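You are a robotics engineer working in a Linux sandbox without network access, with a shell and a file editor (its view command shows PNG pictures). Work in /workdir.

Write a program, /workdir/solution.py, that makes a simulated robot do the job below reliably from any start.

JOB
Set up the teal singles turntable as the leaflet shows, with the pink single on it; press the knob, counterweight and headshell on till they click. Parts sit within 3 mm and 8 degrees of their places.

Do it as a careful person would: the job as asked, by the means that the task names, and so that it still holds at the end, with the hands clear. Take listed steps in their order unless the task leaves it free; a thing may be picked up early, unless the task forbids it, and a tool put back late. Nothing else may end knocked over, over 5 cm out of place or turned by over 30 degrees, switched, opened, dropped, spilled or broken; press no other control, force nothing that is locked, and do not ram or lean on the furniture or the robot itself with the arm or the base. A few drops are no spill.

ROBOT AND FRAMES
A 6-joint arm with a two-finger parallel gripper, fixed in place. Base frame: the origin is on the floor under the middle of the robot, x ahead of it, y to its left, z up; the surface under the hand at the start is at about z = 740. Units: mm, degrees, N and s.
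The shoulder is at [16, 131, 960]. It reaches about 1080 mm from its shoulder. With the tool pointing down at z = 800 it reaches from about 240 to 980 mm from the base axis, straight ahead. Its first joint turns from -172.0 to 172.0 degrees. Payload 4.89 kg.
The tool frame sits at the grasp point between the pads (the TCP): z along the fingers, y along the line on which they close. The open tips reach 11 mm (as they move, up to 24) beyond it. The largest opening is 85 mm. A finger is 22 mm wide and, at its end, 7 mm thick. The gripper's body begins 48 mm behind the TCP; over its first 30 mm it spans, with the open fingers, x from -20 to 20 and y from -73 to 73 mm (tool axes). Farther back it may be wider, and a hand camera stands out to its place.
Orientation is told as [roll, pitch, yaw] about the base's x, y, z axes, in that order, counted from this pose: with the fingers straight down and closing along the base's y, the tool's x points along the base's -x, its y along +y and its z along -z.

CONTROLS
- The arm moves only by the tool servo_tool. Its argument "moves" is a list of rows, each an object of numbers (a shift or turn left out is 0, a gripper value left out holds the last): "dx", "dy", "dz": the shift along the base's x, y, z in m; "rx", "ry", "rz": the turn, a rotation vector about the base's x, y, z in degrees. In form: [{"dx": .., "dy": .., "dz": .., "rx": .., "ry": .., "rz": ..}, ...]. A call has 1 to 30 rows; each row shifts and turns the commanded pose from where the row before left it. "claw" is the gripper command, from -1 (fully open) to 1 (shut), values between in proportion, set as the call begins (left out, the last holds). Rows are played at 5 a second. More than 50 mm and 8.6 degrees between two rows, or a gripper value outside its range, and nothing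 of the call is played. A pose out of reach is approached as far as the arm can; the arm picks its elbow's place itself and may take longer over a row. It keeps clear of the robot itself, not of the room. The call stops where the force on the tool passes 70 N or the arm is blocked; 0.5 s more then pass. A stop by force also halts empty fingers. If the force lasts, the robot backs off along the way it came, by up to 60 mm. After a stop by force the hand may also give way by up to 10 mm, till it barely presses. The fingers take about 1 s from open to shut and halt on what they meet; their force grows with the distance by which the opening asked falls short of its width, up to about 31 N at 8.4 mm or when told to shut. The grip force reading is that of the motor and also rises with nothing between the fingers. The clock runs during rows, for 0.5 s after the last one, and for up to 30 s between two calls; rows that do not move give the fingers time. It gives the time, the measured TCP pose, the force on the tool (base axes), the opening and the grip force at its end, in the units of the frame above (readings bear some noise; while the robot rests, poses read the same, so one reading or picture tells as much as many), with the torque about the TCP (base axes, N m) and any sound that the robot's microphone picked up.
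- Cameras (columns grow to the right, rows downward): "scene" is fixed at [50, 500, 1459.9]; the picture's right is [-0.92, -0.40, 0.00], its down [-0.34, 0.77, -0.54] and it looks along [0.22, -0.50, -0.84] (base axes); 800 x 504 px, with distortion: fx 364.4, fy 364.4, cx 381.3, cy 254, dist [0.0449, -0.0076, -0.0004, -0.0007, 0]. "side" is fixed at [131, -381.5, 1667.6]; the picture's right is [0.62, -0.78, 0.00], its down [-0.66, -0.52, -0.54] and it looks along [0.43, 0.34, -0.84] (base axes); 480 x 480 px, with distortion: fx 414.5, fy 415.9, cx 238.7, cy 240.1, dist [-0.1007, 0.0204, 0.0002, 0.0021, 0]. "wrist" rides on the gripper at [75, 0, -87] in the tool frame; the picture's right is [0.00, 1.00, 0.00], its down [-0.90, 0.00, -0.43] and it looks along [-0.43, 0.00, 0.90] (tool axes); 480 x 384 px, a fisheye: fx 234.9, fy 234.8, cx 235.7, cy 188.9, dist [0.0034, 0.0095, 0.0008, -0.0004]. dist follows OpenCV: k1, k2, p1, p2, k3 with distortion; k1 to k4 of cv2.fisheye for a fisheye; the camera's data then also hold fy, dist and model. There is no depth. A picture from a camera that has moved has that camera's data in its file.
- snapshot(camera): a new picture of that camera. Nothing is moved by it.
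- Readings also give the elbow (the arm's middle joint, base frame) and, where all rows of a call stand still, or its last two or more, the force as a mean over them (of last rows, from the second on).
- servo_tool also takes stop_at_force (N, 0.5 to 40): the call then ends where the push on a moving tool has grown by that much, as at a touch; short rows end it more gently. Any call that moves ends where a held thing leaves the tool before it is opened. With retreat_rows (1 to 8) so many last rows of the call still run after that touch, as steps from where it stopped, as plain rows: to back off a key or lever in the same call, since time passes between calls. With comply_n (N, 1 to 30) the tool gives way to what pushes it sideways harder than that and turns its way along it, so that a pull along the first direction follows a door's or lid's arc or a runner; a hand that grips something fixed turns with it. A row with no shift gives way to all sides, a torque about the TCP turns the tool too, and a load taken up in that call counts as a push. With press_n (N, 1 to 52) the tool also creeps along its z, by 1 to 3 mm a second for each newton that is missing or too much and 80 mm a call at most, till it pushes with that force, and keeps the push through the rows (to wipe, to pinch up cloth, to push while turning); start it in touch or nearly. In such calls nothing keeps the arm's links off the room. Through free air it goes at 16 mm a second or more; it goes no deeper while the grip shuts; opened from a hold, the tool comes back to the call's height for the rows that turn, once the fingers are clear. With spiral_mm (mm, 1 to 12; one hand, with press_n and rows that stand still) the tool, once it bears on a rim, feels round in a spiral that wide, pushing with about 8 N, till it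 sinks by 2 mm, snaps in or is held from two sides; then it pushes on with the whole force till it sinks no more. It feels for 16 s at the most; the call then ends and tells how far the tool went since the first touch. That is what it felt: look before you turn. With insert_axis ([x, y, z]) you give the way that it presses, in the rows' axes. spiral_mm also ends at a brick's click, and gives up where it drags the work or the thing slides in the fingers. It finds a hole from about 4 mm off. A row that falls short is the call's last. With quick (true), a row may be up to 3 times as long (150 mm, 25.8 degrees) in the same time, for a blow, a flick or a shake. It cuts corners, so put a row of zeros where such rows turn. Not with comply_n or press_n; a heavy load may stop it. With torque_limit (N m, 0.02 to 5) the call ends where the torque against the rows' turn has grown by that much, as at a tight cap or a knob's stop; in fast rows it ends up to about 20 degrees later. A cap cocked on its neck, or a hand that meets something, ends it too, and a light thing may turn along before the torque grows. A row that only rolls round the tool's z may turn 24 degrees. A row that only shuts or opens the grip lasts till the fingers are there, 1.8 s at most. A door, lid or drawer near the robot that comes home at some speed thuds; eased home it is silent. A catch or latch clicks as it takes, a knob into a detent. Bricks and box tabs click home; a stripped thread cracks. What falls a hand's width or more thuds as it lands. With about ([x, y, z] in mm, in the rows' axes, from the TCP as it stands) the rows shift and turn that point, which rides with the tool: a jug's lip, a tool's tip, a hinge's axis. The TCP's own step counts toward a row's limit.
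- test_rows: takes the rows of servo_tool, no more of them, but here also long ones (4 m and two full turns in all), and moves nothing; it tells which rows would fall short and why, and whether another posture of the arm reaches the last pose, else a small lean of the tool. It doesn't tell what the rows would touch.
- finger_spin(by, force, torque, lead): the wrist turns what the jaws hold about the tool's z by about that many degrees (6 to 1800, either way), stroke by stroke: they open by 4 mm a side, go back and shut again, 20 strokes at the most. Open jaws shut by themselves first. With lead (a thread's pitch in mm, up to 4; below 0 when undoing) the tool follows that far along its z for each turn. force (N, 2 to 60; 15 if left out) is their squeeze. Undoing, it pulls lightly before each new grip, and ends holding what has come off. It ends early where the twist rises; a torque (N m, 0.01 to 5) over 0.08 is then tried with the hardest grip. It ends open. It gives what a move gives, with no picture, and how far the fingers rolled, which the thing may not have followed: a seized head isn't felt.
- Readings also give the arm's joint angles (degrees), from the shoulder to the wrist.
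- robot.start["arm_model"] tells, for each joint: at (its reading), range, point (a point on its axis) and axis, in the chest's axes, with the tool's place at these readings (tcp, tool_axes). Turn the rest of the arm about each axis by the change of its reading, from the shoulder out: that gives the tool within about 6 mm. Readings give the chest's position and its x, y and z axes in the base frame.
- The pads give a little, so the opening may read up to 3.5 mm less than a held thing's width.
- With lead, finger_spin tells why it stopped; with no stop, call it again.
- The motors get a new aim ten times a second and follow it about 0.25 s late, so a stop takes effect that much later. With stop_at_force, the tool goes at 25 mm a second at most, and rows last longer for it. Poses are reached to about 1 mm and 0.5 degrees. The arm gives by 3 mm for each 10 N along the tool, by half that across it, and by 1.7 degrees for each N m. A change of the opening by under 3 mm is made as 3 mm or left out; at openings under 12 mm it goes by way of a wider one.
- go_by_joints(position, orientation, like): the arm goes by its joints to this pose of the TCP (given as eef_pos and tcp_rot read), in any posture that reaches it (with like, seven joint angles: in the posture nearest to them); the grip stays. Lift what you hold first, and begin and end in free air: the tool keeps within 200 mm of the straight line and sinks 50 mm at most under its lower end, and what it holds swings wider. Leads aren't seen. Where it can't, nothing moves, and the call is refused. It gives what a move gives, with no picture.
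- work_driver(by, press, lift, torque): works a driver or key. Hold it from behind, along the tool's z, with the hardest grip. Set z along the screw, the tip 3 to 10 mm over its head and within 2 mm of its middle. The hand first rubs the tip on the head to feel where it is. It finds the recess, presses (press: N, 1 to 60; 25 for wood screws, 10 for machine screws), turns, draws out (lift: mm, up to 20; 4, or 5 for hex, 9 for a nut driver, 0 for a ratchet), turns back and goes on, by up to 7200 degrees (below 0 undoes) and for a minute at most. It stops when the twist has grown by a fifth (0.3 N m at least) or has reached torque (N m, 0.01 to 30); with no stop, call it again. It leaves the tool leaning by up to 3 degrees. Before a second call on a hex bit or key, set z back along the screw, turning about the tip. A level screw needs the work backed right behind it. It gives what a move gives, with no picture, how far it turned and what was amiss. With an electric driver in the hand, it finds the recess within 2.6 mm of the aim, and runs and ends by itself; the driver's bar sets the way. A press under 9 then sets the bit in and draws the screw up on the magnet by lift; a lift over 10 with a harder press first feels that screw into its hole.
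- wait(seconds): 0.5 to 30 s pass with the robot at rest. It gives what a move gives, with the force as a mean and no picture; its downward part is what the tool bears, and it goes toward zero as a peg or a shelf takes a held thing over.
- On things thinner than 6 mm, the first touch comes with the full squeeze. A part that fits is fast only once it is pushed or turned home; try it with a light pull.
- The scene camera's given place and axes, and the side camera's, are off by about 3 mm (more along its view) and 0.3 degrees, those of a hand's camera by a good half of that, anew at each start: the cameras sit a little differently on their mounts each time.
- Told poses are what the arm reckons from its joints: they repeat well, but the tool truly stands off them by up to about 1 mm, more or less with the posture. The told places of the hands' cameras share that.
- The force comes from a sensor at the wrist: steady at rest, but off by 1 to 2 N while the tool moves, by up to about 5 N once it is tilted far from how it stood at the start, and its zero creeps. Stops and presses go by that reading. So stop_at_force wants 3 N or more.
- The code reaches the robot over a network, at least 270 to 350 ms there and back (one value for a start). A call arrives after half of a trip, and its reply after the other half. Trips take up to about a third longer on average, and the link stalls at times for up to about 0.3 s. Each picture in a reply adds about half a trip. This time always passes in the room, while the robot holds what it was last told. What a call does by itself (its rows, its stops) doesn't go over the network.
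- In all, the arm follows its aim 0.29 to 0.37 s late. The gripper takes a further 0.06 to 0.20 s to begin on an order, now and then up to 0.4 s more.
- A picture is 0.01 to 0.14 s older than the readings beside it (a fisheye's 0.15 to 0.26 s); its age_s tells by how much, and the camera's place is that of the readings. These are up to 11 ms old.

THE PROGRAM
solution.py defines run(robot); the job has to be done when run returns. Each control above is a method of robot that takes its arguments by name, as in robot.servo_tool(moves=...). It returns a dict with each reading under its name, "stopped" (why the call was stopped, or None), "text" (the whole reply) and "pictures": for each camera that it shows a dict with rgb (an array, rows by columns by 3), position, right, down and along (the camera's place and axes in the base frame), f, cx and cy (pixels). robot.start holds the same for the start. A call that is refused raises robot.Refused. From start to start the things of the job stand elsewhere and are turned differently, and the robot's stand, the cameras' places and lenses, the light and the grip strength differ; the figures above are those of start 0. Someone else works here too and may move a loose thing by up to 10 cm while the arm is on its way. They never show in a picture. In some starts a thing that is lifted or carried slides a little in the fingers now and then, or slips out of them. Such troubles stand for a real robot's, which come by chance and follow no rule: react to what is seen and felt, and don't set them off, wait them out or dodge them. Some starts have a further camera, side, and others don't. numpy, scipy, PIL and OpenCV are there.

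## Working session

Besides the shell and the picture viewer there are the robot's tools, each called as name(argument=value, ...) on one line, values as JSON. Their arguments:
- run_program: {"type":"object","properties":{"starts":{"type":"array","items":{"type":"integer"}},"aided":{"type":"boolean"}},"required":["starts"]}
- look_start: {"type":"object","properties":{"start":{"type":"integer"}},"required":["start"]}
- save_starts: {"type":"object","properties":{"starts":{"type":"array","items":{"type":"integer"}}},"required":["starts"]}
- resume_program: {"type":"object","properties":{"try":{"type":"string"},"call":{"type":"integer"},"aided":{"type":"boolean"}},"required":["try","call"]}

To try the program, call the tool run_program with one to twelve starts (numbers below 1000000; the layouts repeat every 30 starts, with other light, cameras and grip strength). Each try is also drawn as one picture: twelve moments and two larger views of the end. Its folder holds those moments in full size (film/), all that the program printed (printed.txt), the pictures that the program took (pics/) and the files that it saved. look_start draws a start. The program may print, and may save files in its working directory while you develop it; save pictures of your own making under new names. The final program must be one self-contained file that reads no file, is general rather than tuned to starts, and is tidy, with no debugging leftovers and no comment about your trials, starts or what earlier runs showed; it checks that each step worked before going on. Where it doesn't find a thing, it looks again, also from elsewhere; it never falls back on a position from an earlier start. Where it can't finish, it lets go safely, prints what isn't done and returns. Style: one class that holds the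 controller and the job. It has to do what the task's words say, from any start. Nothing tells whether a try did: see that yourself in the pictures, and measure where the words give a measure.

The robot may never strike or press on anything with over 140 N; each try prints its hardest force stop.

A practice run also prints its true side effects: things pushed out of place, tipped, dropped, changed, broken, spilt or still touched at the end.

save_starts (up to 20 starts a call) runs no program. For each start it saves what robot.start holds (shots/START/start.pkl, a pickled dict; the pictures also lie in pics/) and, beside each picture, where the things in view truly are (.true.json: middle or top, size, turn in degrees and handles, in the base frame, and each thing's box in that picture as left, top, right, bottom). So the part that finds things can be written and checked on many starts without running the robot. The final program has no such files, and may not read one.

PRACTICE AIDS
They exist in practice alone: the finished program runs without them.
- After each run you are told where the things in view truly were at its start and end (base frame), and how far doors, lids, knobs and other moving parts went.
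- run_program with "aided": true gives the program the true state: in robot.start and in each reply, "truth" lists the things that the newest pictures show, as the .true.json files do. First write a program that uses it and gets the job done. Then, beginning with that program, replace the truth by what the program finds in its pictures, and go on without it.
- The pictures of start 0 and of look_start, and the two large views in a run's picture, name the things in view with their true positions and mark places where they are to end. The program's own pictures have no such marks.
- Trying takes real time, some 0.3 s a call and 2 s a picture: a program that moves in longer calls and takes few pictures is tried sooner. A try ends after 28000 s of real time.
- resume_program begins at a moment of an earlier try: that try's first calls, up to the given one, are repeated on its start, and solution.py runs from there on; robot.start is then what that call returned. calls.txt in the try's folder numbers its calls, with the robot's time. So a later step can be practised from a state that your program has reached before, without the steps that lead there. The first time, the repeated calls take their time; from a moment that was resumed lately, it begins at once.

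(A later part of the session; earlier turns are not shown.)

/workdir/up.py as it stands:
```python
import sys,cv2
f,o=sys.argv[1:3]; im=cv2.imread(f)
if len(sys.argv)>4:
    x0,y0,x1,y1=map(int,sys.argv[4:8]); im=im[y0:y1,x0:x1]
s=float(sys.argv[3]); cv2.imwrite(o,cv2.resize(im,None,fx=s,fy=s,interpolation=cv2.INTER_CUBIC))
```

View /workdir/v/a.png

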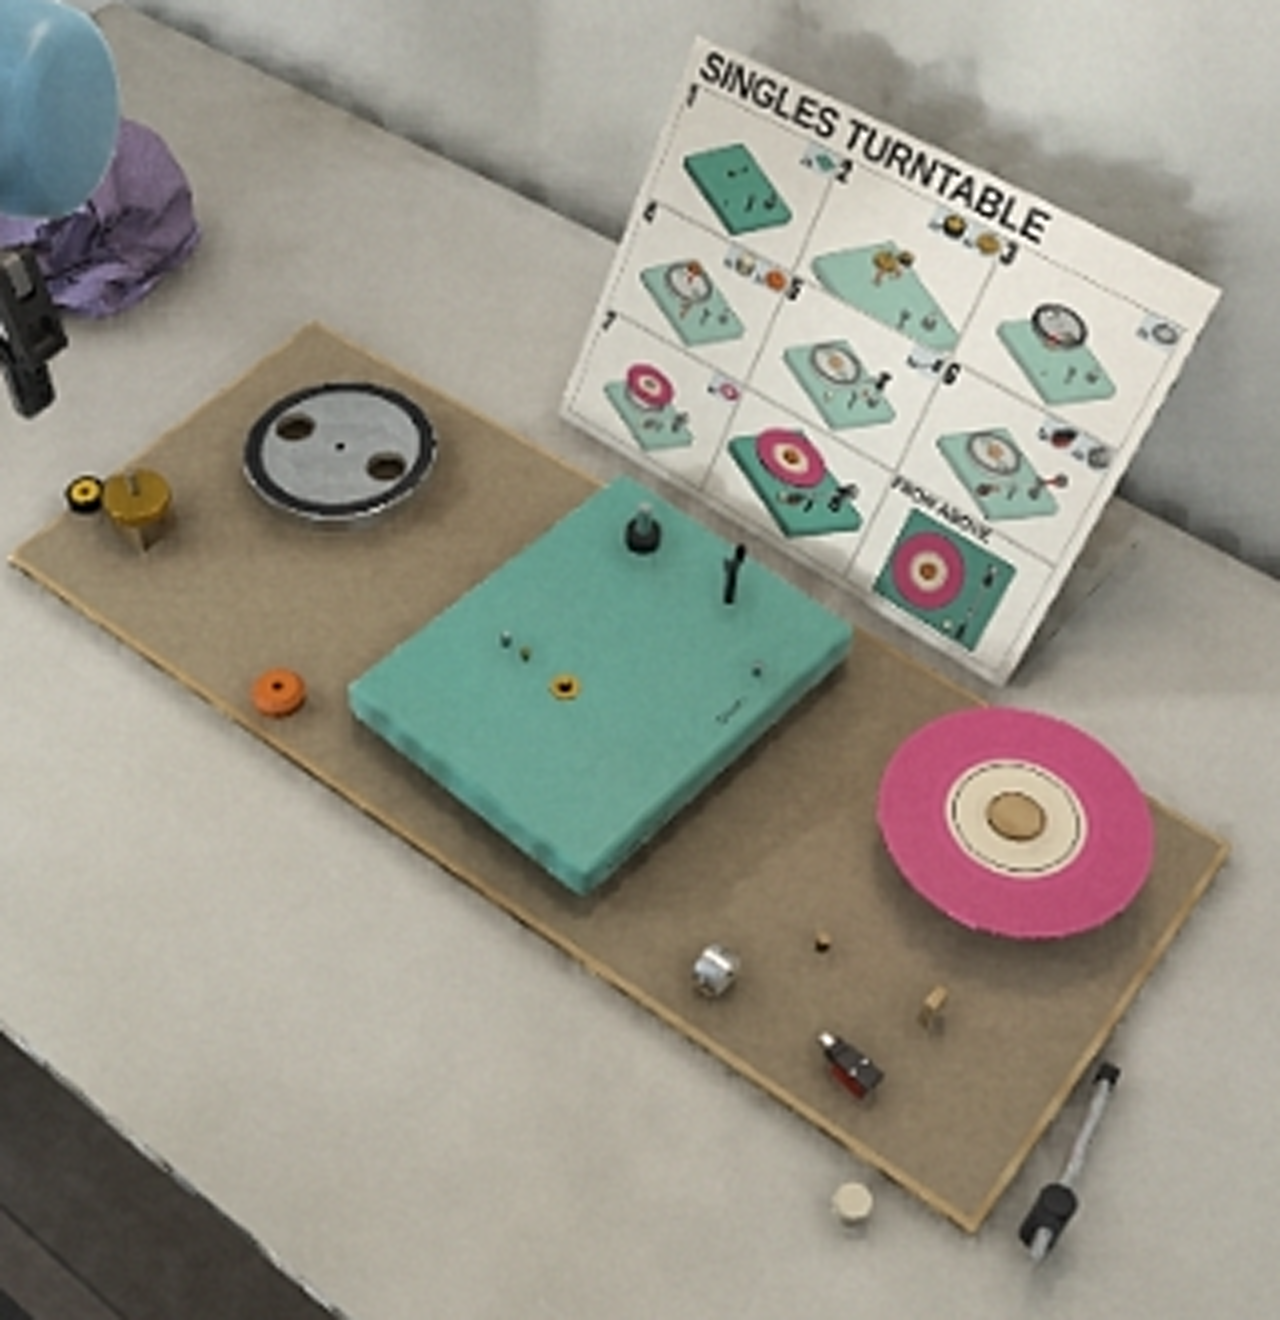

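```bash
cd /workdir; cat > lib0.py <<'E'
import numpy as np, cv2, pickle, json
from scipy.spatial.transform import Rotation as Rot
R0=np.diag([-1.,1,-1])
CAM_T=np.array([75.,0,-87])
CAM_R=np.array([[0,1,0],[-.9028,0,-.43],[-.43,0,.9028]]).T
def rot(rpy): return Rot.from_euler('xyz',rpy,degrees=True).as_matrix()@R0
def unit(v): v=np.asarray(v,float); return v/np.linalg.norm(v)
class B:
    def __init__(s,robot):
        s.r=robot; s.last=robot.start; s.sync()
    def sync(s):
        s.p=np.array(s.last['eef_pos'],float); s.R=rot(s.last['tcp_rot'])
    def rows(s,p,R,step=45,ang=8,n=None):
        d=np.asarray(p,float)-s.p; rv=Rot.from_matrix(R@s.R.T).as_rotvec(degrees=True)
        n=n or max(1,int(np.ceil(max(np.linalg.norm(d)/step,np.linalg.norm(rv)/ang))))
        return [dict(dx=d[0]/n/1e3,dy=d[1]/n/1e3,dz=d[2]/n/1e3,rx=rv[0]/n,ry=rv[1]/n,rz=rv[2]/n) for _ in range(n)]
    def go(s,p,R=None,step=45,ang=8,hold=1,**kw):
        R=s.R if R is None else R
        rows=s.rows(p,R,step,ang)+[{'dx':0.}]*hold
        for i in range(0,len(rows),30):
            s.last=s.r.servo_tool(moves=rows[i:i+30],**kw)
            if s.last['stopped']: print('stopped',s.last['stopped']); s.sync(); return s.last
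        s.p=np.array(p,float); s.R=R
        return s.last
    def snap(s,cam='wrist'):
        return s.r.snapshot(camera=cam)['pictures'][cam]
    def campose(s,cam,tgt,down):
        a=unit(np.array(tgt,float)-cam); d=unit(np.array(down,float)-a*np.dot(down,a)); r=np.cross(d,a)
        R=np.array([r,d,a]).T@CAM_R.T
        return np.array(cam,float)-R@CAM_T,R
E
cat lib0.py > solution.py; cat >> solution.py <<'E'
def run(robot):
    b=B(robot)
    r=b.go([600,0,1050]); print(r['text']); print(r.keys(), r['pictures'].keys())
    print(b.snap().keys())
    for y in (80,-50,-180):
      for cam,tg in (([780,y,1060],[980,y,920]),([790,y,990],[940,y,850])):
        p,R=b.campose(np.array(cam,float),tg,[1,0,1]); print(p)
        r=b.go(p,R); print(r['eef_pos'],r['tcp_rot'],r['stopped']); 
        b.snap()
    print(robot.snapshot(camera='side')['text'])
E
cat shots/9/pics/000_side.json; python3 up.py shots/9/pics/000_side.png v/b.png 2.5
```

```text
{"position": [356.6, -1306.7, 1180.0], "right": [0.9645, -0.2641, 0.0], "down": [-0.0656, -0.2395, -0.9687], "along": [0.2558, 0.9343, -0.2483], "f": 572.7, "cx": 238.7, "cy": 240.1, "fy": 574.7, "dist": [-0.1007, 0.0204, 0.0002, 0.0021, 0], "model": "radial", "age_s": 0.118}
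```

View /workdir/v/b.png

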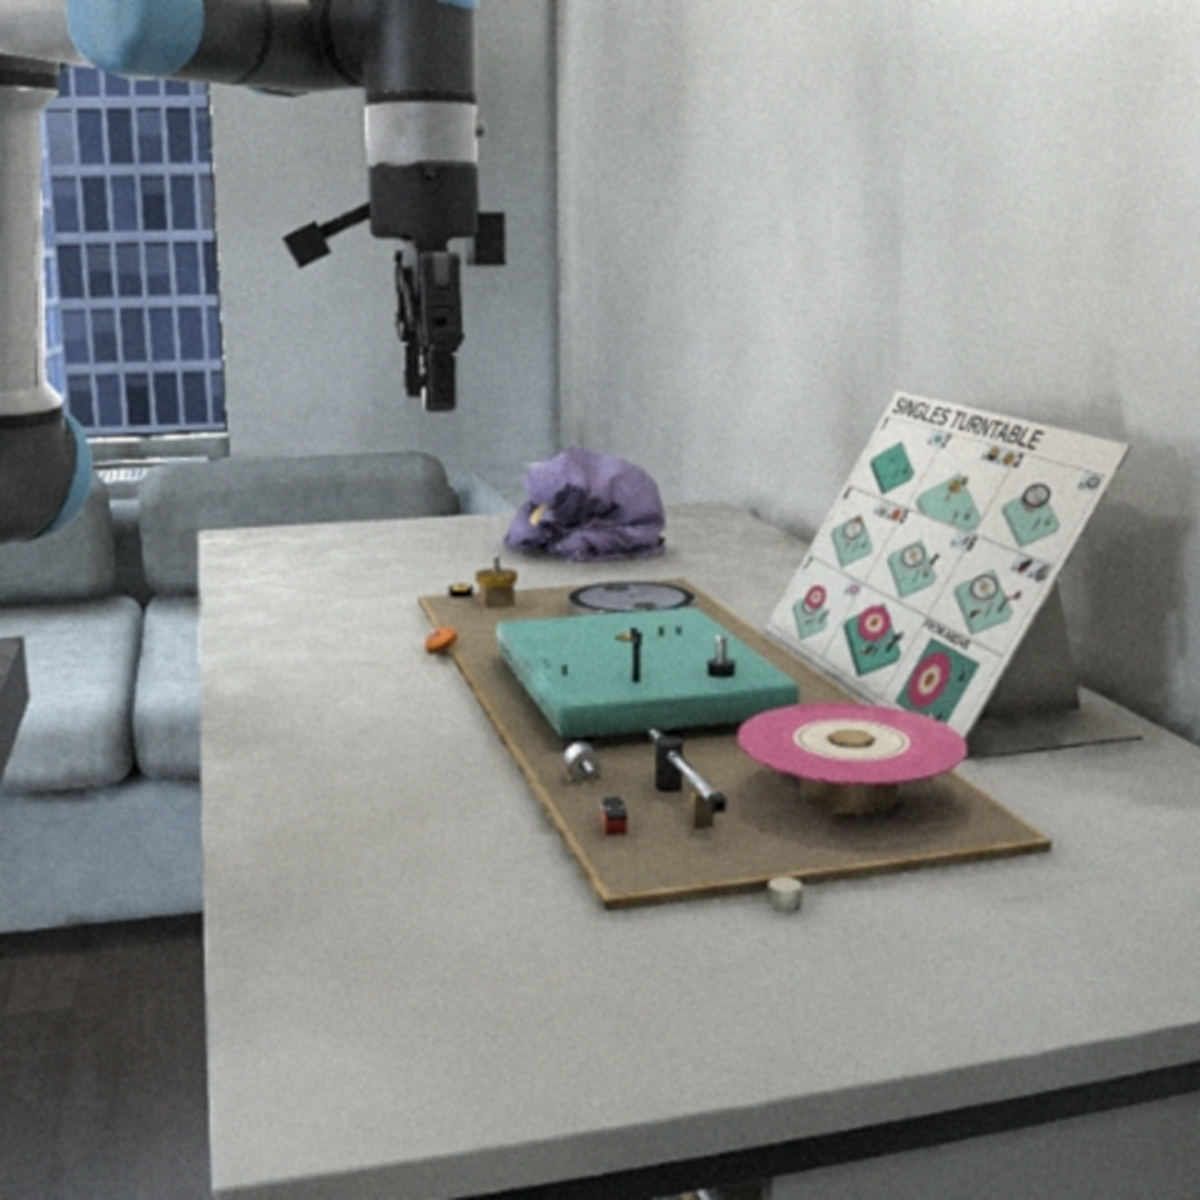

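```bash
cd /workdir; cat > camlib.py <<'E'
import numpy as np, cv2, json
def load(f):
    c=json.load(open(f.replace('.png','.json'))); c['rgb']=cv2.imread(f)[:,:,::-1].copy(); return c
def KD(c): return np.array([[c['f'],0,c['cx']],[0,c.get('fy',c['f']),c['cy']],[0,0,1.]]),np.array(c.get('dist',[0,0,0,0,0]),float)
def Rc(c):
    R=np.array([c['right'],c['down'],c['along']],float).T
    u,_,v=np.linalg.svd(R); return u@v
def proj(c,P):
    K,D=KD(c); Q=(np.asarray(P,float).reshape(-1,3)-np.array(c['position']))@Rc(c)
    if c.get('model')=='fisheye': return cv2.fisheye.projectPoints(Q.reshape(-1,1,3),np.zeros(3),np.zeros(3),K,D[:4])[0].reshape(-1,2)
    return cv2.projectPoints(Q,np.zeros(3),np.zeros(3),K,D)[0].reshape(-1,2)
def ray(c,uv):
    K,D=KD(c); uv=np.asarray(uv,float).reshape(-1,1,2)
    n=(cv2.fisheye.undistortPoints(uv,K,D[:4]) if c.get('model')=='fisheye' else cv2.undistortPoints(uv,K,D)).reshape(-1,2)
    d=np.c_[n,np.ones(len(n))]@Rc(c).T
    return d/np.linalg.norm(d,axis=1)[:,None]
def onz(c,uv,z):
    d=ray(c,uv); o=np.array(c['position']); return o+d*((z-o[2])/d[:,2])[:,None]
def tri(obs):
    A=np.zeros((3,3));b=np.zeros(3)
    for c,uv in obs:
        d=ray(c,uv)[0]; M=np.eye(3)-np.outer(d,d); A+=M; b+=M@np.array(c['position'])
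    return np.linalg.solve(A,b)
E
python3 -c "
from camlib import *
c=load('shots/9/pics/000_side.png')
bl=onz(c,np.array([765,632])/2.5,745)[0];print(bl)
d=ray(c,np.array([897,392])/2.5)[0];o=np.array(c['position']);print(o+d*(bl[1]-o[1])/d[1])
d=ray(c,np.array([1130,443])/2.5)[0];print(o+d*(1100-o[0])/d[0], o+d*(1080-o[0])/d[0])
for s in range(30):
  c=json.load(open(f'shots/{s}/pics/000_side.json'));e=json.load(open(f'shots/{s}/pics/000_scene.json'));w=json.load(open(f'shots/{s}/pics/000_wrist.json'));print(s,c['position'],c['f'],e['position'],e['f'],w['position'],w['f'],w['cx'],w['cy'])
"
```

```text
[949.72310325 141.41444541 745.        ]
[1099.50705191  141.41444541 1010.24943978]
[1100.         -285.44911506 1013.03500452] [1080.         -312.92425321 1017.52693337]
0 [131.0, -381.5, 1667.6] 414.5 [50.0, 500.0, 1459.9] 364.4 [400.7, 282.2, 1173.1] 234.9 235.7 188.9
1 [209.9, -528.4, 1508.2] 376.4 [400.0, -650.0, 1300.0] 407.9 [457.0, 176.9, 1142.7] 234.9 235.7 188.9
2 [423.0, -1104.2, 1540.4] 572.7 [400.0, 650.0, 1299.5] 408.3 [356.8, -302.2, 1192.6] 234.9 235.7 188.9
3 [464.2, -679.1, 1614.9] 420.8 [50.0, 500.0, 1459.8] 340.2 [485.3, -16.6, 1154.4] 234.9 235.7 188.9
4 [516.0, 328.6, 1835.2] 452.1 [220.0, 500.0, 1299.7] 331.1 [431.4, -204.0, 1141.4] 234.9 235.7 188.9
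5 [99.6, -901.2, 1654.0] 510.7 [50.0, 500.0, 1300.0] 417.8 [351.1, 232.7, 1167.6] 234.9 235.7 188.9
6 [322.9, -607.4, 1990.0] 560.3 [220.0, -650.0, 1459.5] 310.9 [305.2, 267.0, 1197.4] 234.9 235.7 188.9
7 [579.2, -366.2, 1807.9] 488.8 [50.0, 650.0, 1459.7] 342.9 [492.6, 57.1, 1126.2] 234.9 235.7 188.9
8 [304.6, -803.4, 1110.5] 410.2 [220.0, 500.0, 1300.0] 396.3 [467.2, -221.3, 1154.5] 234.9 235.7 188.9
9 [356.6, -1306.7, 1180.0] 572.7 [50.0, 650.0, 1459.4] 325.4 [433.8, -306.1, 1160.3] 234.9 235.7 188.9
10 [15.6, -720.8, 1159.9] 362.1 [400.0, 500.0, 1460.0] 392.5 [376.5, -382.9, 1115.7] 234.9 235.7 188.9
11 [364.1, -154.4, 1860.7] 454.9 [400.0, -500.0, 1299.5] 273.4 [442.5, 342.8, 1194.1] 234.9 235.7 188.9
12 [414.9, -528.9, 1665.8] 520.9 [400.0, -500.0, 1459.5] 377.3 [478.7, 81.8, 1143.2] 234.9 235.7 188.9
13 [482.4, 0.5, 1845.5] 489.1 [50.0, -650.0, 1300.0] 322.8 [403.5, 278.9, 1107.9] 234.9 235.7 188.9
14 [604.7, -612.1, 1722.8] 461.7 [400.0, 500.0, 1299.5] 319.6 [553.2, -80.1, 1169.9] 234.9 235.7 188.9
15 [575.2, -268.4, 1844.5] 420.3 [220.0, 650.0, 1299.5] 366.0 [451.5, 191.3, 1171.2] 234.9 235.7 188.9
16 [292.4, -688.1, 1603.9] 400.8 [50.0, 500.0, 1459.9] 375.3 [452.1, 230.7, 1136.2] 234.9 235.7 188.9
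17 [124.6, -794.5, 1144.8] 493.2 [400.0, 500.0, 1299.5] 283.2 [312.3, -348.6, 1126.0] 234.9 235.7 188.9
18 [546.8, -706.7, 1714.1] 401.7 [400.0, -500.0, 1300.0] 265.8 [426.8, 303.8, 1156.2] 234.9 235.7 188.9
19 [599.9, -826.0, 1080.6] 447.3 [220.0, 650.0, 1299.7] 370.2 [529.6, 26.3, 1175.1] 234.9 235.7 188.9
20 [-88.1, -963.0, 1581.7] 485.1 [400.0, -500.0, 1459.5] 344.8 [557.1, 13.7, 1140.8] 234.9 235.7 188.9
21 [182.5, 982.9, 1172.2] 493.2 [50.0, 500.0, 1299.5] 325.1 [387.5, 422.3, 1162.5] 234.9 235.7 188.9
22 [274.6, -801.6, 1490.3] 439.6 [220.0, 500.0, 1460.0] 388.6 [512.6, -37.8, 1148.4] 234.9 235.7 188.9
23 [167.4, -713.4, 1480.0] 387.9 [220.0, 650.0, 1460.0] 309.3 [413.1, -69.7, 1129.0] 234.9 235.7 188.9
24 [433.4, -899.9, 1150.1] 417.7 [50.0, -650.0, 1300.0] 321.4 [483.2, -213.4, 1154.4] 234.9 235.7 188.9
25 [83.6, -946.2, 1632.2] 533.6 [50.0, -500.0, 1299.4] 346.4 [485.6, 12.7, 1128.3] 234.9 235.7 188.9
26 [59.5, -677.7, 1280.6] 356.9 [50.0, 650.0, 1460.0] 393.2 [461.3, -351.5, 1202.7] 234.9 235.7 188.9
27 [172.7, -774.2, 1099.8] 373.5 [220.0, 650.0, 1460.0] 302.3 [302.7, -248.6, 1187.5] 234.9 235.7 188.9
28 [30.3, -738.1, 1748.9] 494.7 [50.0, -500.0, 1300.0] 364.1 [322.0, 280.0, 1137.4] 234.9 235.7 188.9
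29 [453.1, -637.7, 1644.0] 445.3 [220.0, 500.0, 1459.5] 333.2 [358.1, -458.3, 1150.4] 234.9 235.7 188.9
```

```bash
cd /workdir; cat lib0.py > solution.py; cat >> solution.py <<'E'
def run(robot):
    b=B(robot)
    r=b.go([600,0,1050]); print(r['text']); print(r.keys(), r['pictures'].keys())
    n=np.array([-.87,0,.49]); 
    for t,ys in ((.80,(70,-75,-220)),(.50,(-220,-75,70)),(.22,(70,-75,-220))):
      for y in ys:
        tg=np.array([950+150*t,y,745+265*t])
        cam=tg+n*165+np.array([0,0,10 if t>.3 else 30])
        p,R=b.campose(cam,tg+[12,0,22],[1,0,1]); print(p)
        r=b.go(p,R,stop_at_force=10) if 0 else b.go(p,R,hold=2); print(r['eef_pos'],r['tcp_rot'],r['stopped'],r['pictures'].keys()); 
        b.snap()
    print(robot.snapshot(camera='side')['text'])
E

```

```text
(no output)
```

run_program(starts=[9], aided=true)

```text
start 9: the program ran to its end; ended at 27 s after 20 calls; force stops 0; side effects: none; picture: runs/004_start9/film.png
truly, at the start (base frame, mm): singles turntable middle [740.0, -50.0, 794.0], turned -90.0 degrees; spindle hub middle [675.0, 305.0, 782.0], turned -90.0 degrees; drive wheel middle [641.0, 358.0, 755.0], turned -179.0 degrees; small platter middle [820.0, 235.0, 758.0], turned -82.0 degrees; centre adapter middle [583.0, 160.0, 754.0], turned 126.0 degrees; pink vinyl single middle [822.0, -350.0, 796.0], turned -90.0 degrees; short tonearm middle [692.0, -337.0, 770.0], turned 0.0 degrees; red headshell middle [630.0, -354.0, 758.0], turned -10.0 degrees; tonearm counterweight middle [632.0, -255.0, 763.0], turned 0.0 degrees; cream speed knob middle [709.0, -493.0, 748.0], turned 42.0 degrees
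truly, at the end (base frame, mm): singles turntable middle [740.0, -50.0, 794.0], turned -90.0 degrees; spindle hub middle [675.0, 305.0, 782.0], turned -90.0 degrees; drive wheel middle [641.0, 358.0, 755.0], turned -179.0 degrees; small platter middle [820.0, 235.0, 758.0], turned -82.0 degrees; centre adapter middle [583.0, 160.0, 754.0], turned 126.0 degrees; pink vinyl single middle [822.0, -350.0, 796.0], turned -90.0 degrees; short tonearm middle [692.0, -337.0, 770.0], turned 0.0 degrees; red headshell middle [630.0, -354.0, 758.0], turned -10.0 degrees; tonearm counterweight middle [632.0, -255.0, 763.0], turned 0.0 degrees; cream speed knob middle [709.0, -493.0, 748.0], turned 42.0 degrees; turntable leaflet middle [1045.0, -73.0, 873.0], turned -90.0 degrees; beige felt board middle [760.0, -50.0, 770.0], turned -90.0 degrees; brown felt board middle [820.0, -220.0, 504.0], turned -90.0 degrees
t: 2.6
eef_pos: [600.9, 0.2, 1049.7]
tcp_rot: [0.0, 0.0, -0.1]
wrist_force: [-0.1, -0.1, -0.4]
wrist_torque: [0.02, -0.02, -0.01]
finger_gap: 85.3
grip_force: 0.2
joint angles: [-14.4, 5.7, 0.0, 97.7, 103.5, 90.0, -14.2]
elbow: [102.9, -4.0, 1383.1]
joints allow a turn about the tool's z of: [190.0, -160.0]
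chest position: [-0.0, 0.0, 960.0]
chest axes: [[1.0, 0.0001, 0.0], [-0.0001, 1.0, 0.0], [0.0, 0.0, 1.0]]
dict_keys(['stopped', 'text', 't', 'eef_pos', 'tcp_rot', 'wrist_force', 'wrist_torque', 'finger_gap', 'grip_force', 'joint angles', 'elbow', "joints allow a turn about the tool's z of", 'chest position', 'chest axes', 'truth', 'pictures']) dict_keys([])
[1040.02668074   70.         1030.71379878]
[1040.2, 69.8, 1030.5] [0.0, -40.5, -0.1] None dict_keys([])
[1040.02668074  -75.         1030.71379878]
[1040.4, -75.0, 1030.7] [0.0, -40.6, -0.1] None dict_keys([])
[1040.02668074 -220.         1030.71379878]
[1040.4, -219.7, 1030.6] [0.0, -40.6, -0.1] None dict_keys([])
[ 995.02668074 -220.          951.21379878]
[995.3, -220.0, 951.3] [0.0, -40.6, -0.1] None dict_keys([])
[995.02668074 -75.         951.21379878]
[995.3, -74.8, 951.6] [0.0, -40.6, -0.1] None dict_keys([])
[995.02668074  70.         951.21379878]
[995.2, 69.5, 951.3] [0.0, -40.6, -0.1] None dict_keys([])
[950.68375283  70.         885.50800228]
[950.4, 69.9, 885.6] [-0.1, -35.0, 0.0] None dict_keys([])
[950.68375283 -75.         885.50800228]
[950.7, -74.6, 885.2] [-0.1, -35.0, 0.0] None dict_keys([])
[ 950.68375283 -220.          885.50800228]
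[950.7, -219.8, 885.5] [0.1, -34.9, 0.0] None dict_keys([])
taken
```

```bash
cd /workdir; ls -R runs/004_start9; cat runs/004_start9/calls.txt | cut -c1-200 | head; cat > mont.py <<'E'
import sys,cv2,numpy as np
out=sys.argv[1]; cols=int(sys.argv[2]); sc=float(sys.argv[3]); fs=sys.argv[4:]
rot=False
if fs[0]=='rot': rot=True; fs=fs[1:]
ims=[]
for f in fs:
    im=cv2.imread(f)
    if rot: im=im[::-1,::-1]
    im=cv2.resize(im,None,fx=sc,fy=sc,interpolation=cv2.INTER_CUBIC if sc>1 else cv2.INTER_AREA)
    cv2.putText(im,'/'.join(f.split('/')[1:]).replace('pics/','').replace('.png',''),(3,14),0,.45,(255,0,255),1); ims.append(im)
h=max(i.shape[0] for i in ims); w=max(i.shape[1] for i in ims)
rows=(len(ims)+cols-1)//cols
M=np.zeros((rows*h,cols*w,3),np.uint8)
for k,i in enumerate(ims): M[k//cols*h:k//cols*h+i.shape[0],k%cols*w:k%cols*w+i.shape[1]]=i
cv2.imwrite(out,M)
E
python3 mont.py v/a.png 3 1 rot runs/004_start9/pics/*wrist.png
```

```text
runs/004_start9:
calls.txt
film
film.png
pics
printed.txt
solution.py

runs/004_start9/film:
00_0s.png
01_0s.png
02_6s.png
03_6s.png
04_11s.png
05_11s.png
06_16s.png
07_16s.png
08_24s.png
09_24s.png
10_27s.png
11_27s.png

runs/004_start9/pics:
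000_scene.json
000_scene.png
000_side.json
000_side.png
000_wrist.json
000_wrist.png
004_wrist.json
004_wrist.png
006_wrist.json
006_wrist.png
009_wrist.json
009_wrist.png
011_wrist.json
011_wrist.png
013_wrist.json
013_wrist.png
016_wrist.json
016_wrist.png
018_wrist.json
018_wrist.png
021_wrist.json
021_wrist.png
023_wrist.json
023_wrist.png
024_side.json
024_side.png
1 2.6 s servo_tool
2 6.0 s servo_tool
3 6.3 s snapshot
4 8.6 s servo_tool
5 8.9 s snapshot
6 11.2 s servo_tool
7 11.5 s snapshot
8 13.6 s servo_tool
9 13.9 s snapshot
10 16.2 s servo_tool
```

View /workdir/v/a.png

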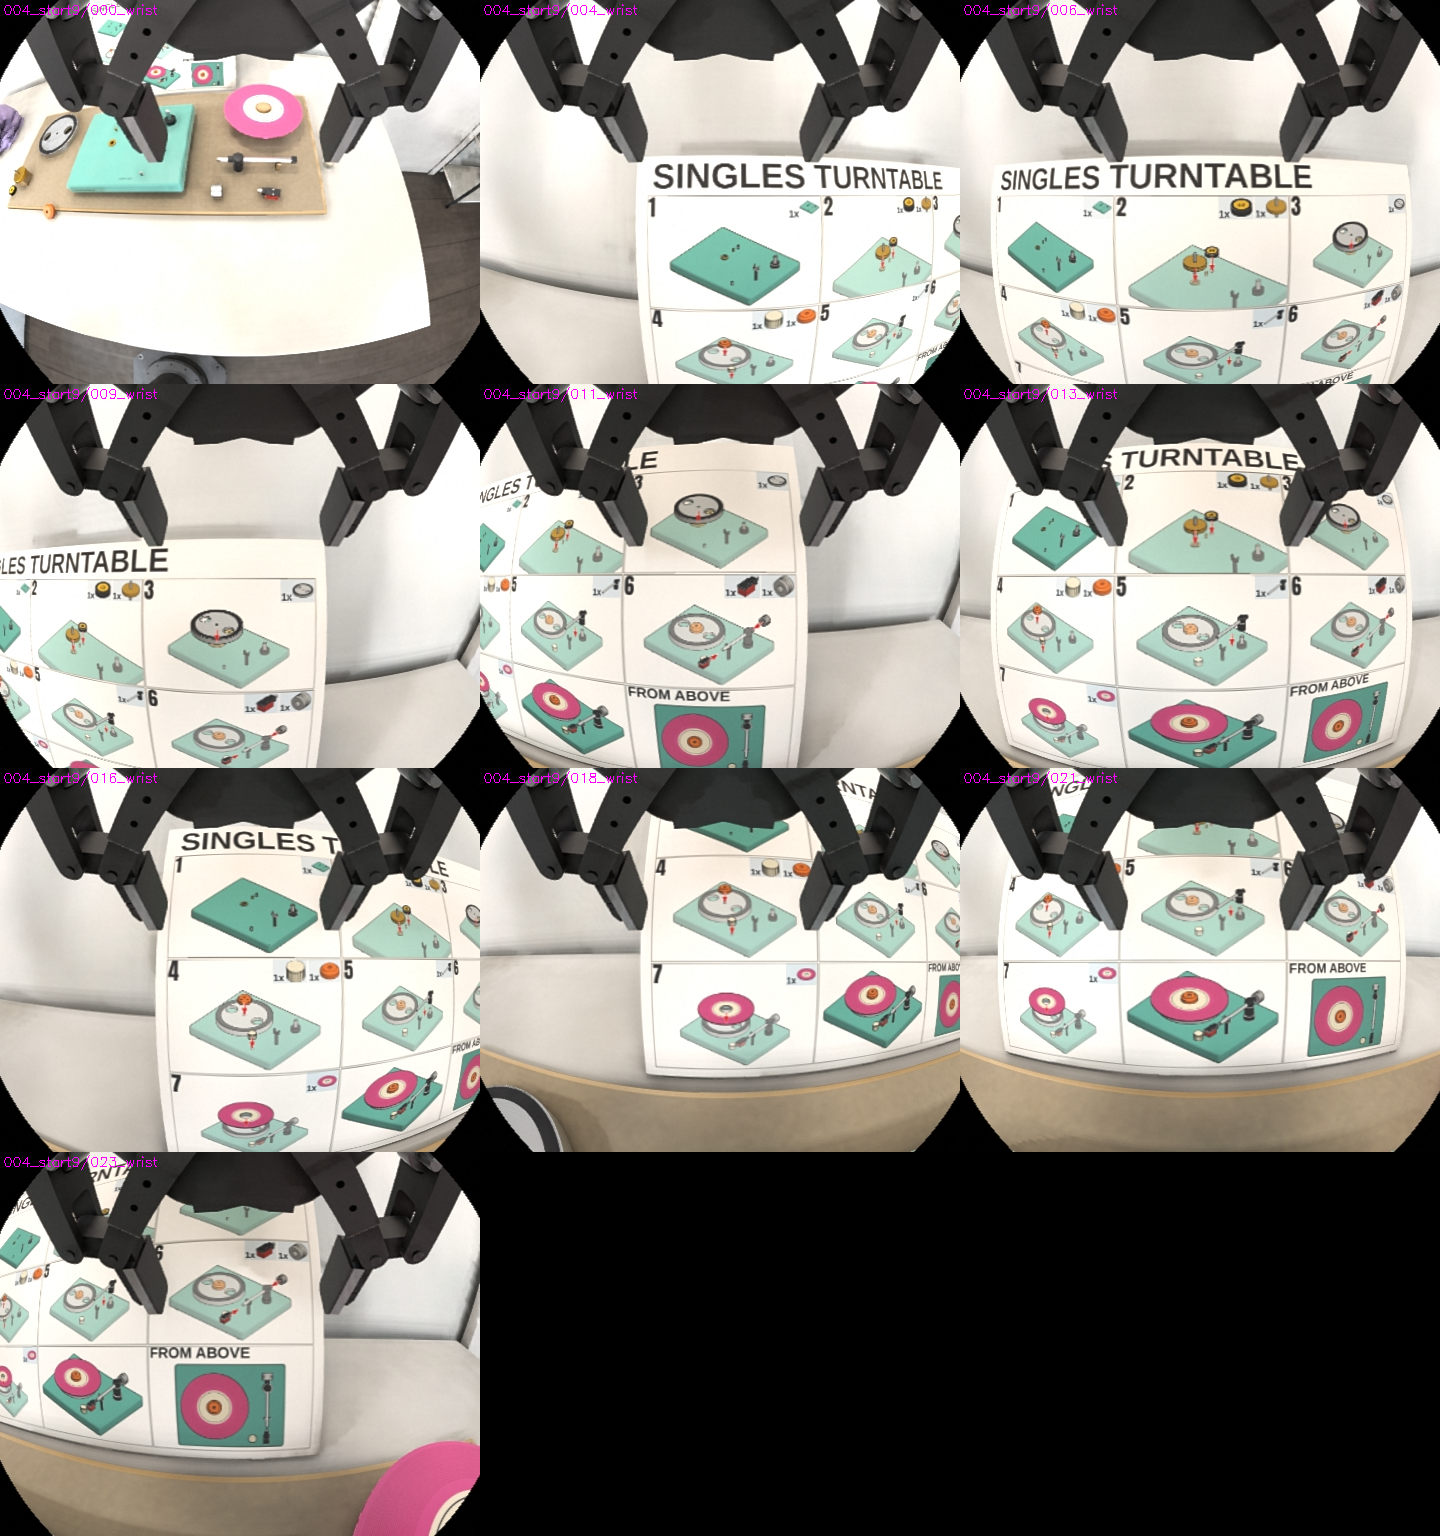

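```bash
cd /workdir; cat > crop.py <<'E'
import sys,cv2,numpy as np
# out cols size  file:cx:cy:half[:r]
out=sys.argv[1]; cols=int(sys.argv[2]); S=int(sys.argv[3]); ims=[]
for a in sys.argv[4:]:
    q=a.split(':'); im=cv2.imread(q[0]); 
    if len(q)>4: im=im[::-1,::-1].copy()
    cx,cy,h=map(float,q[1:4]); k=S/(2*h)
    ims.append(cv2.warpAffine(im,np.array([[k,0,S/2-k*cx],[0,k,S/2-k*cy]]),(S,S),flags=cv2.INTER_CUBIC))
rows=(len(ims)+cols-1)//cols
M=np.zeros((rows*S,cols*S,3),np.uint8)
for k,i in enumerate(ims): M[k//cols*S:(k//cols+1)*S,k%cols*S:(k%cols+1)*S]=i
cv2.imwrite(out,M)
E
P=runs/004_start9/pics; python3 crop.py v/a.png 3 500 $P/006_wrist.png:245:250:90:r $P/016_wrist.png:255:245:90:r $P/013_wrist.png:245:240:90:r $P/011_wrist.png:235:245:90:r $P/021_wrist.png:245:245:90:r $P/023_wrist.png:225:250:60:r
```

```text
(no output)
```

View /workdir/v/a.png

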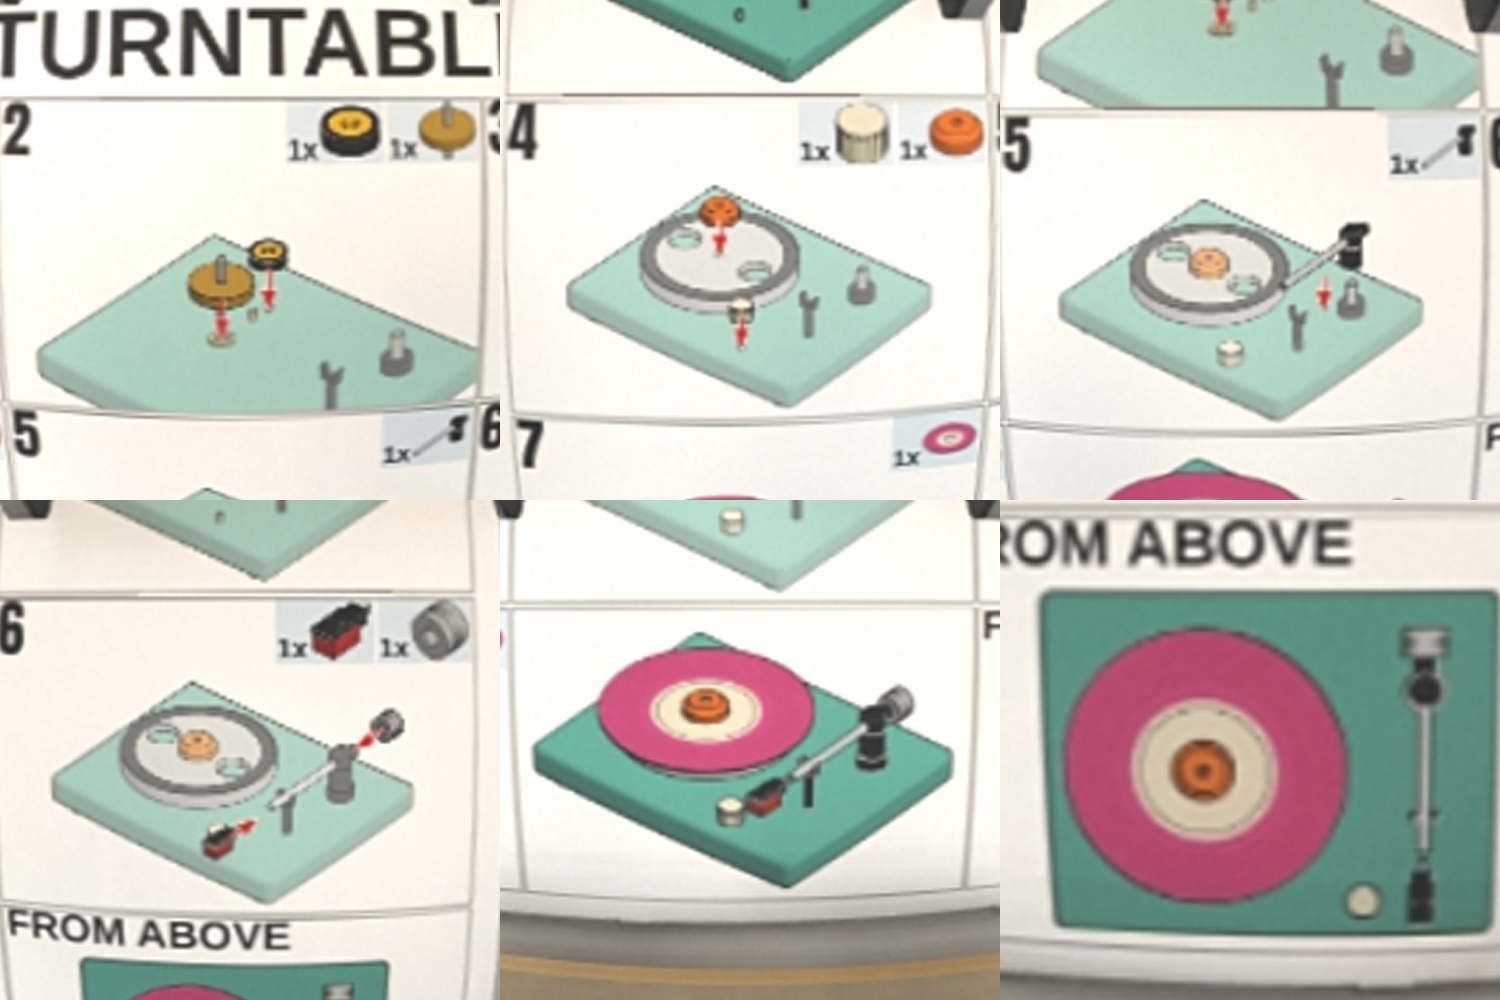

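View /workdir/runs/004_start9/film.png

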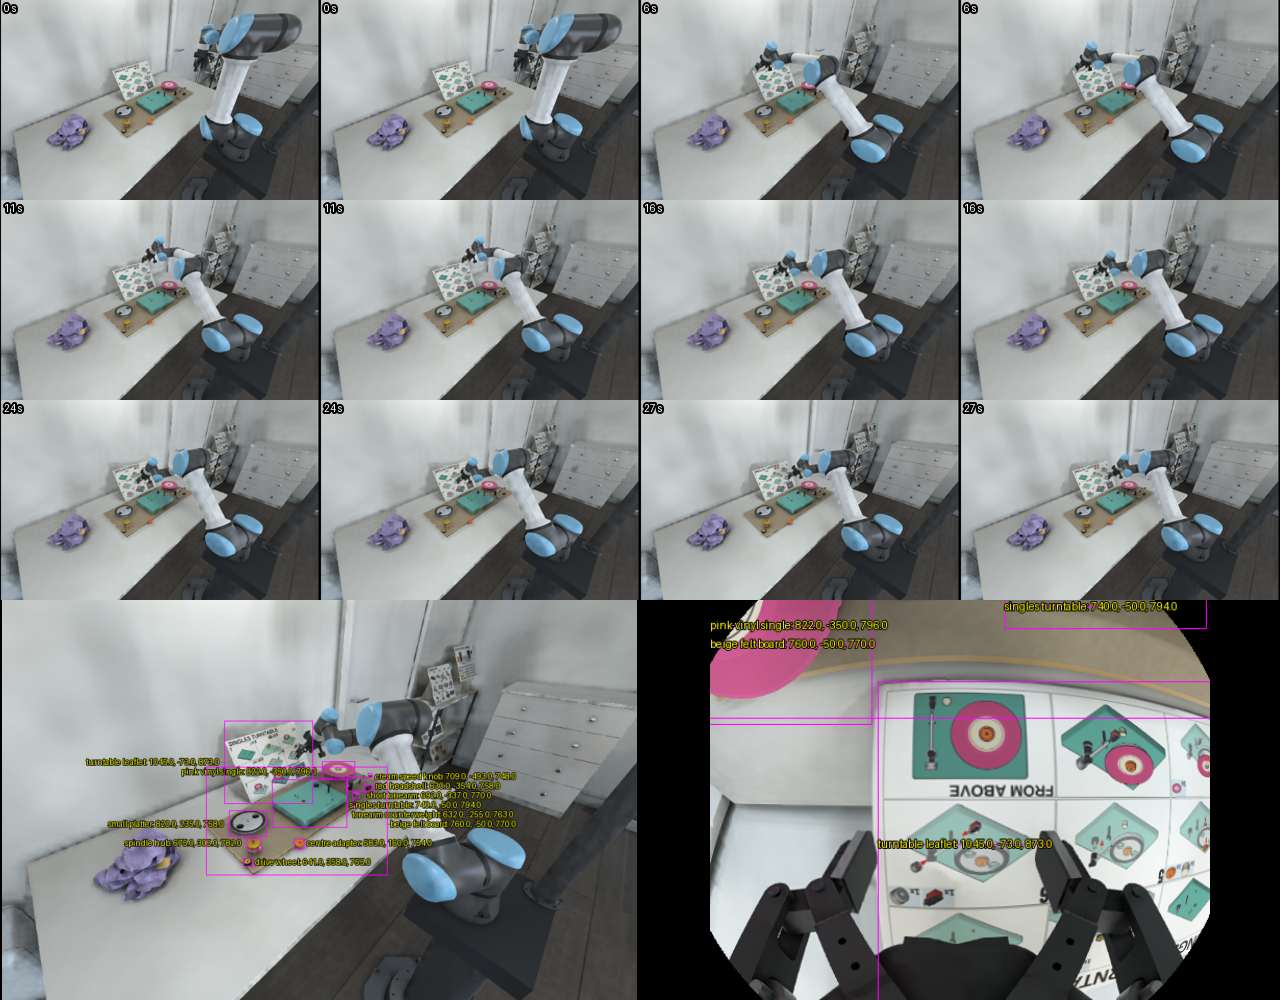

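```bash
cd /workdir; cat lib0.py > solution.py; cat >> solution.py <<'E'
def look(b,tg,yaw,pitch,dist,name):
    # tool pitched about its y, target on optical axis shifted a little away from fingers
    R=Rot.from_euler('z',yaw,degrees=True).as_matrix()@rot([0,pitch,0])
    d=R@CAM_R@unit([0,-.0,1])
    p=np.array(tg,float)-d*dist-R@CAM_T
    up=b.p.copy(); up[2]=max(b.p[2],p[2],900)
    b.go(up,hold=0); q=p.copy(); q[2]=up[2]; b.go(q,R,hold=0)
    r=b.go(p,R,hold=3); s=b.snap(); print(name,yaw,pitch,r['eef_pos'],r['stopped'],r['t'])
    pickle.dump(r.get('truth'),open('truth.pkl','wb'))
def run(robot):
    b=B(robot)
    r=b.go([600,0,1050])
    T=dict(hub=[675,305,790],wheel=[641,358,760],platter=[820,235,766],adapter=[583,160,760],
      bear=[750,0,790],post=[800,-155,810],rest=[710,-155,815],knobpin=[650,-115,790],cw=[632,-255,765],hs=[630,-354,760],armb=[692,-297,775],armf=[692,-385,775],single=[822,-350,797],knob=[709,-493,750])
    for k,t in T.items():
        d=175 if k in('platter','single','bear','knobpin') else 160
        for yaw,pitch in ((0,0),(0,-25),(-90,-25),(90,-25)):
            dd=d if pitch==0 else d-15
            if k in('cw','hs','armb','armf','adapter','hub','wheel') and pitch: dd=150
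            look(b,t,yaw,pitch,dd,k)
E

```

```text
(no output)
```

run_program(starts=[9], aided=true)

```text
start 9: the program ran to its end; ended at 412 s after 225 calls; force stops 0; side effects: none; picture: runs/005_start9/film.png
truly, at the start (base frame, mm): singles turntable middle [740.0, -50.0, 794.0], turned -90.0 degrees; spindle hub middle [675.0, 305.0, 782.0], turned -90.0 degrees; drive wheel middle [641.0, 358.0, 755.0], turned -179.0 degrees; small platter middle [820.0, 235.0, 758.0], turned -82.0 degrees; centre adapter middle [583.0, 160.0, 754.0], turned 126.0 degrees; pink vinyl single middle [822.0, -350.0, 796.0], turned -90.0 degrees; short tonearm middle [692.0, -337.0, 770.0], turned 0.0 degrees; red headshell middle [630.0, -354.0, 758.0], turned -10.0 degrees; tonearm counterweight middle [632.0, -255.0, 763.0], turned 0.0 degrees; cream speed knob middle [709.0, -493.0, 748.0], turned 42.0 degrees
truly, at the end (base frame, mm): singles turntable middle [740.0, -50.0, 794.0], turned -90.0 degrees; spindle hub middle [675.0, 305.0, 782.0], turned -90.0 degrees; drive wheel middle [641.0, 358.0, 755.0], turned -179.0 degrees; small platter middle [820.0, 235.0, 758.0], turned -82.0 degrees; centre adapter middle [583.0, 160.0, 754.0], turned 126.0 degrees; pink vinyl single middle [822.0, -350.0, 796.0], turned -90.0 degrees; short tonearm middle [692.0, -337.0, 770.0], turned 0.0 degrees; red headshell middle [630.0, -354.0, 758.0], turned -10.0 degrees; tonearm counterweight middle [631.0, -299.0, 763.0], turned 180.0 degrees; cream speed knob middle [709.0, -493.0, 748.0], turned 42.0 degrees; brown felt board middle [820.0, -220.0, 504.0], turned -90.0 degrees; beige felt board middle [760.0, -50.0, 770.0], turned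 -90.0 degrees
7.2] None 10.8
hub 0 -25 [664.6, 304.3, 838.4] None 16.2
hub -90 -25 [675.5, 315.7, 838.5] None 23.4
hub 90 -25 [675.7, 292.8, 838.0] None 32.7
wheel 0 0 [648.2, 356.2, 816.9] None 39.8
wheel 0 -25 [631.1, 355.6, 808.3] None 45.5
wheel -90 -25 [641.7, 366.8, 807.8] None 53.0
wheel 90 -25 [641.3, 343.6, 808.1] None 62.7
platter 0 0 [820.0, 232.3, 836.9] None 70.0
platter 0 -25 [802.1, 232.4, 820.6] None 75.5
platter -90 -25 [820.9, 251.2, 820.6] None 82.7
platter 90 -25 [821.4, 214.8, 820.9] None 92.0
adapter 0 0 [590.6, 158.3, 817.1] None 99.1
adapter 0 -25 [573.8, 158.5, 808.2] None 104.8
adapter -90 -25 [584.4, 168.6, 808.3] None 112.3
adapter 90 -25 [584.2, 146.3, 808.1] None 122.0
bear 0 0 [751.0, -2.5, 860.4] None 129.1
bear 0 -25 [733.0, -2.7, 844.1] None 134.4
bear -90 -25 [751.5, 16.6, 844.5] None 141.6
bear 90 -25 [752.2, -20.1, 844.6] None 150.9
post 0 0 [808.4, -157.1, 867.5] None 157.8
post 0 -25 [795.0, -157.3, 854.7] None 162.9
post -90 -25 [802.4, -149.9, 854.8] None 169.6
post 90 -25 [802.2, -163.5, 855.2] None 178.5
rest 0 0 [718.4, -156.7, 872.1] None 185.2
rest 0 -25 [705.3, -157.1, 859.8] None 190.3
rest -90 -25 [712.4, -149.5, 859.6] None 197.0
rest 90 -25 [712.3, -163.1, 859.8] None 205.9
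knobpin 0 0 [652.1, -116.4, 861.1] None 212.7
knobpin 0 -25 [633.9, -115.9, 844.7] None 218.0
knobpin -90 -25 [652.9, -97.1, 844.4] None 225.1
knobpin 90 -25 [652.8, -134.0, 844.8] None 234.4
cw 0 0 [641.8, -254.9, 822.5] None 241.5
cw 0 -25 [623.8, -255.3, 813.0] None 247.0
cw -90 -25 [634.7, -244.3, 813.0] None 254.1
cw 90 -25 [634.9, -267.4, 813.3] None 263.4
hs 0 0 [639.9, -354.6, 817.3] None 270.5
hs 0 -25 [621.9, -354.8, 807.9] None 276.2
hs -90 -25 [633.0, -343.9, 808.0] None 283.8
hs 90 -25 [633.4, -367.5, 808.0] None 293.5
armb 0 0 [701.7, -298.7, 832.3] None 300.8
armb 0 -25 [684.5, -299.0, 823.3] None 306.3
armb -90 -25 [695.1, -287.6, 823.4] None 313.4
armb 90 -25 [695.4, -311.2, 823.2] None 322.7
armf 0 0 [701.3, -387.9, 832.7] None 329.8
armf 0 -25 [684.1, -387.6, 823.0] None 335.3
armf -90 -25 [694.7, -377.2, 823.8] None 342.4
armf 90 -25 [695.0, -400.2, 823.9] None 351.7
single 0 0 [824.4, -354.3, 867.6] None 358.8
single 0 -25 [805.2, -354.2, 851.2] None 364.1
single -90 -25 [825.0, -335.1, 851.5] None 371.2
single 90 -25 [824.9, -371.8, 851.5] None 380.7
knob 0 0 [718.4, -496.6, 807.2] None 388.1
knob 0 -25 [705.2, -496.8, 795.2] None 394.0
knob -90 -25 [712.4, -489.7, 794.8] None 401.5
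knob 90 -25 [712.4, -503.3, 794.8] None 411.2
```

```bash
cd /workdir; F=($(ls runs/005_start9/pics/*wrist.png | tail -n +2)); A=""; for i in $(seq 0 15); do h=70; [ $i -ge 4 ] && h=45; [ $i -ge 8 ] && h=130;  [ $i -ge 12 ] && h=45; A="$A ${F[$i]}:236:189:$h:r"; done; python3 crop.py v/a.png 4 380 $A;  A=""; for i in $(seq 16 31); do h=55; [ $i -le 19 ] && h=100; A="$A ${F[$i]}:244:195:$h:r"; done; python3 crop.py v/b.png 4 380 $A;  A=""; for i in $(seq 32 47); do h=55; A="$A ${F[$i]}:244:195:$h:r"; done; python3 crop.py v/c.png 4 380 $A
```

```text
(no output)
```

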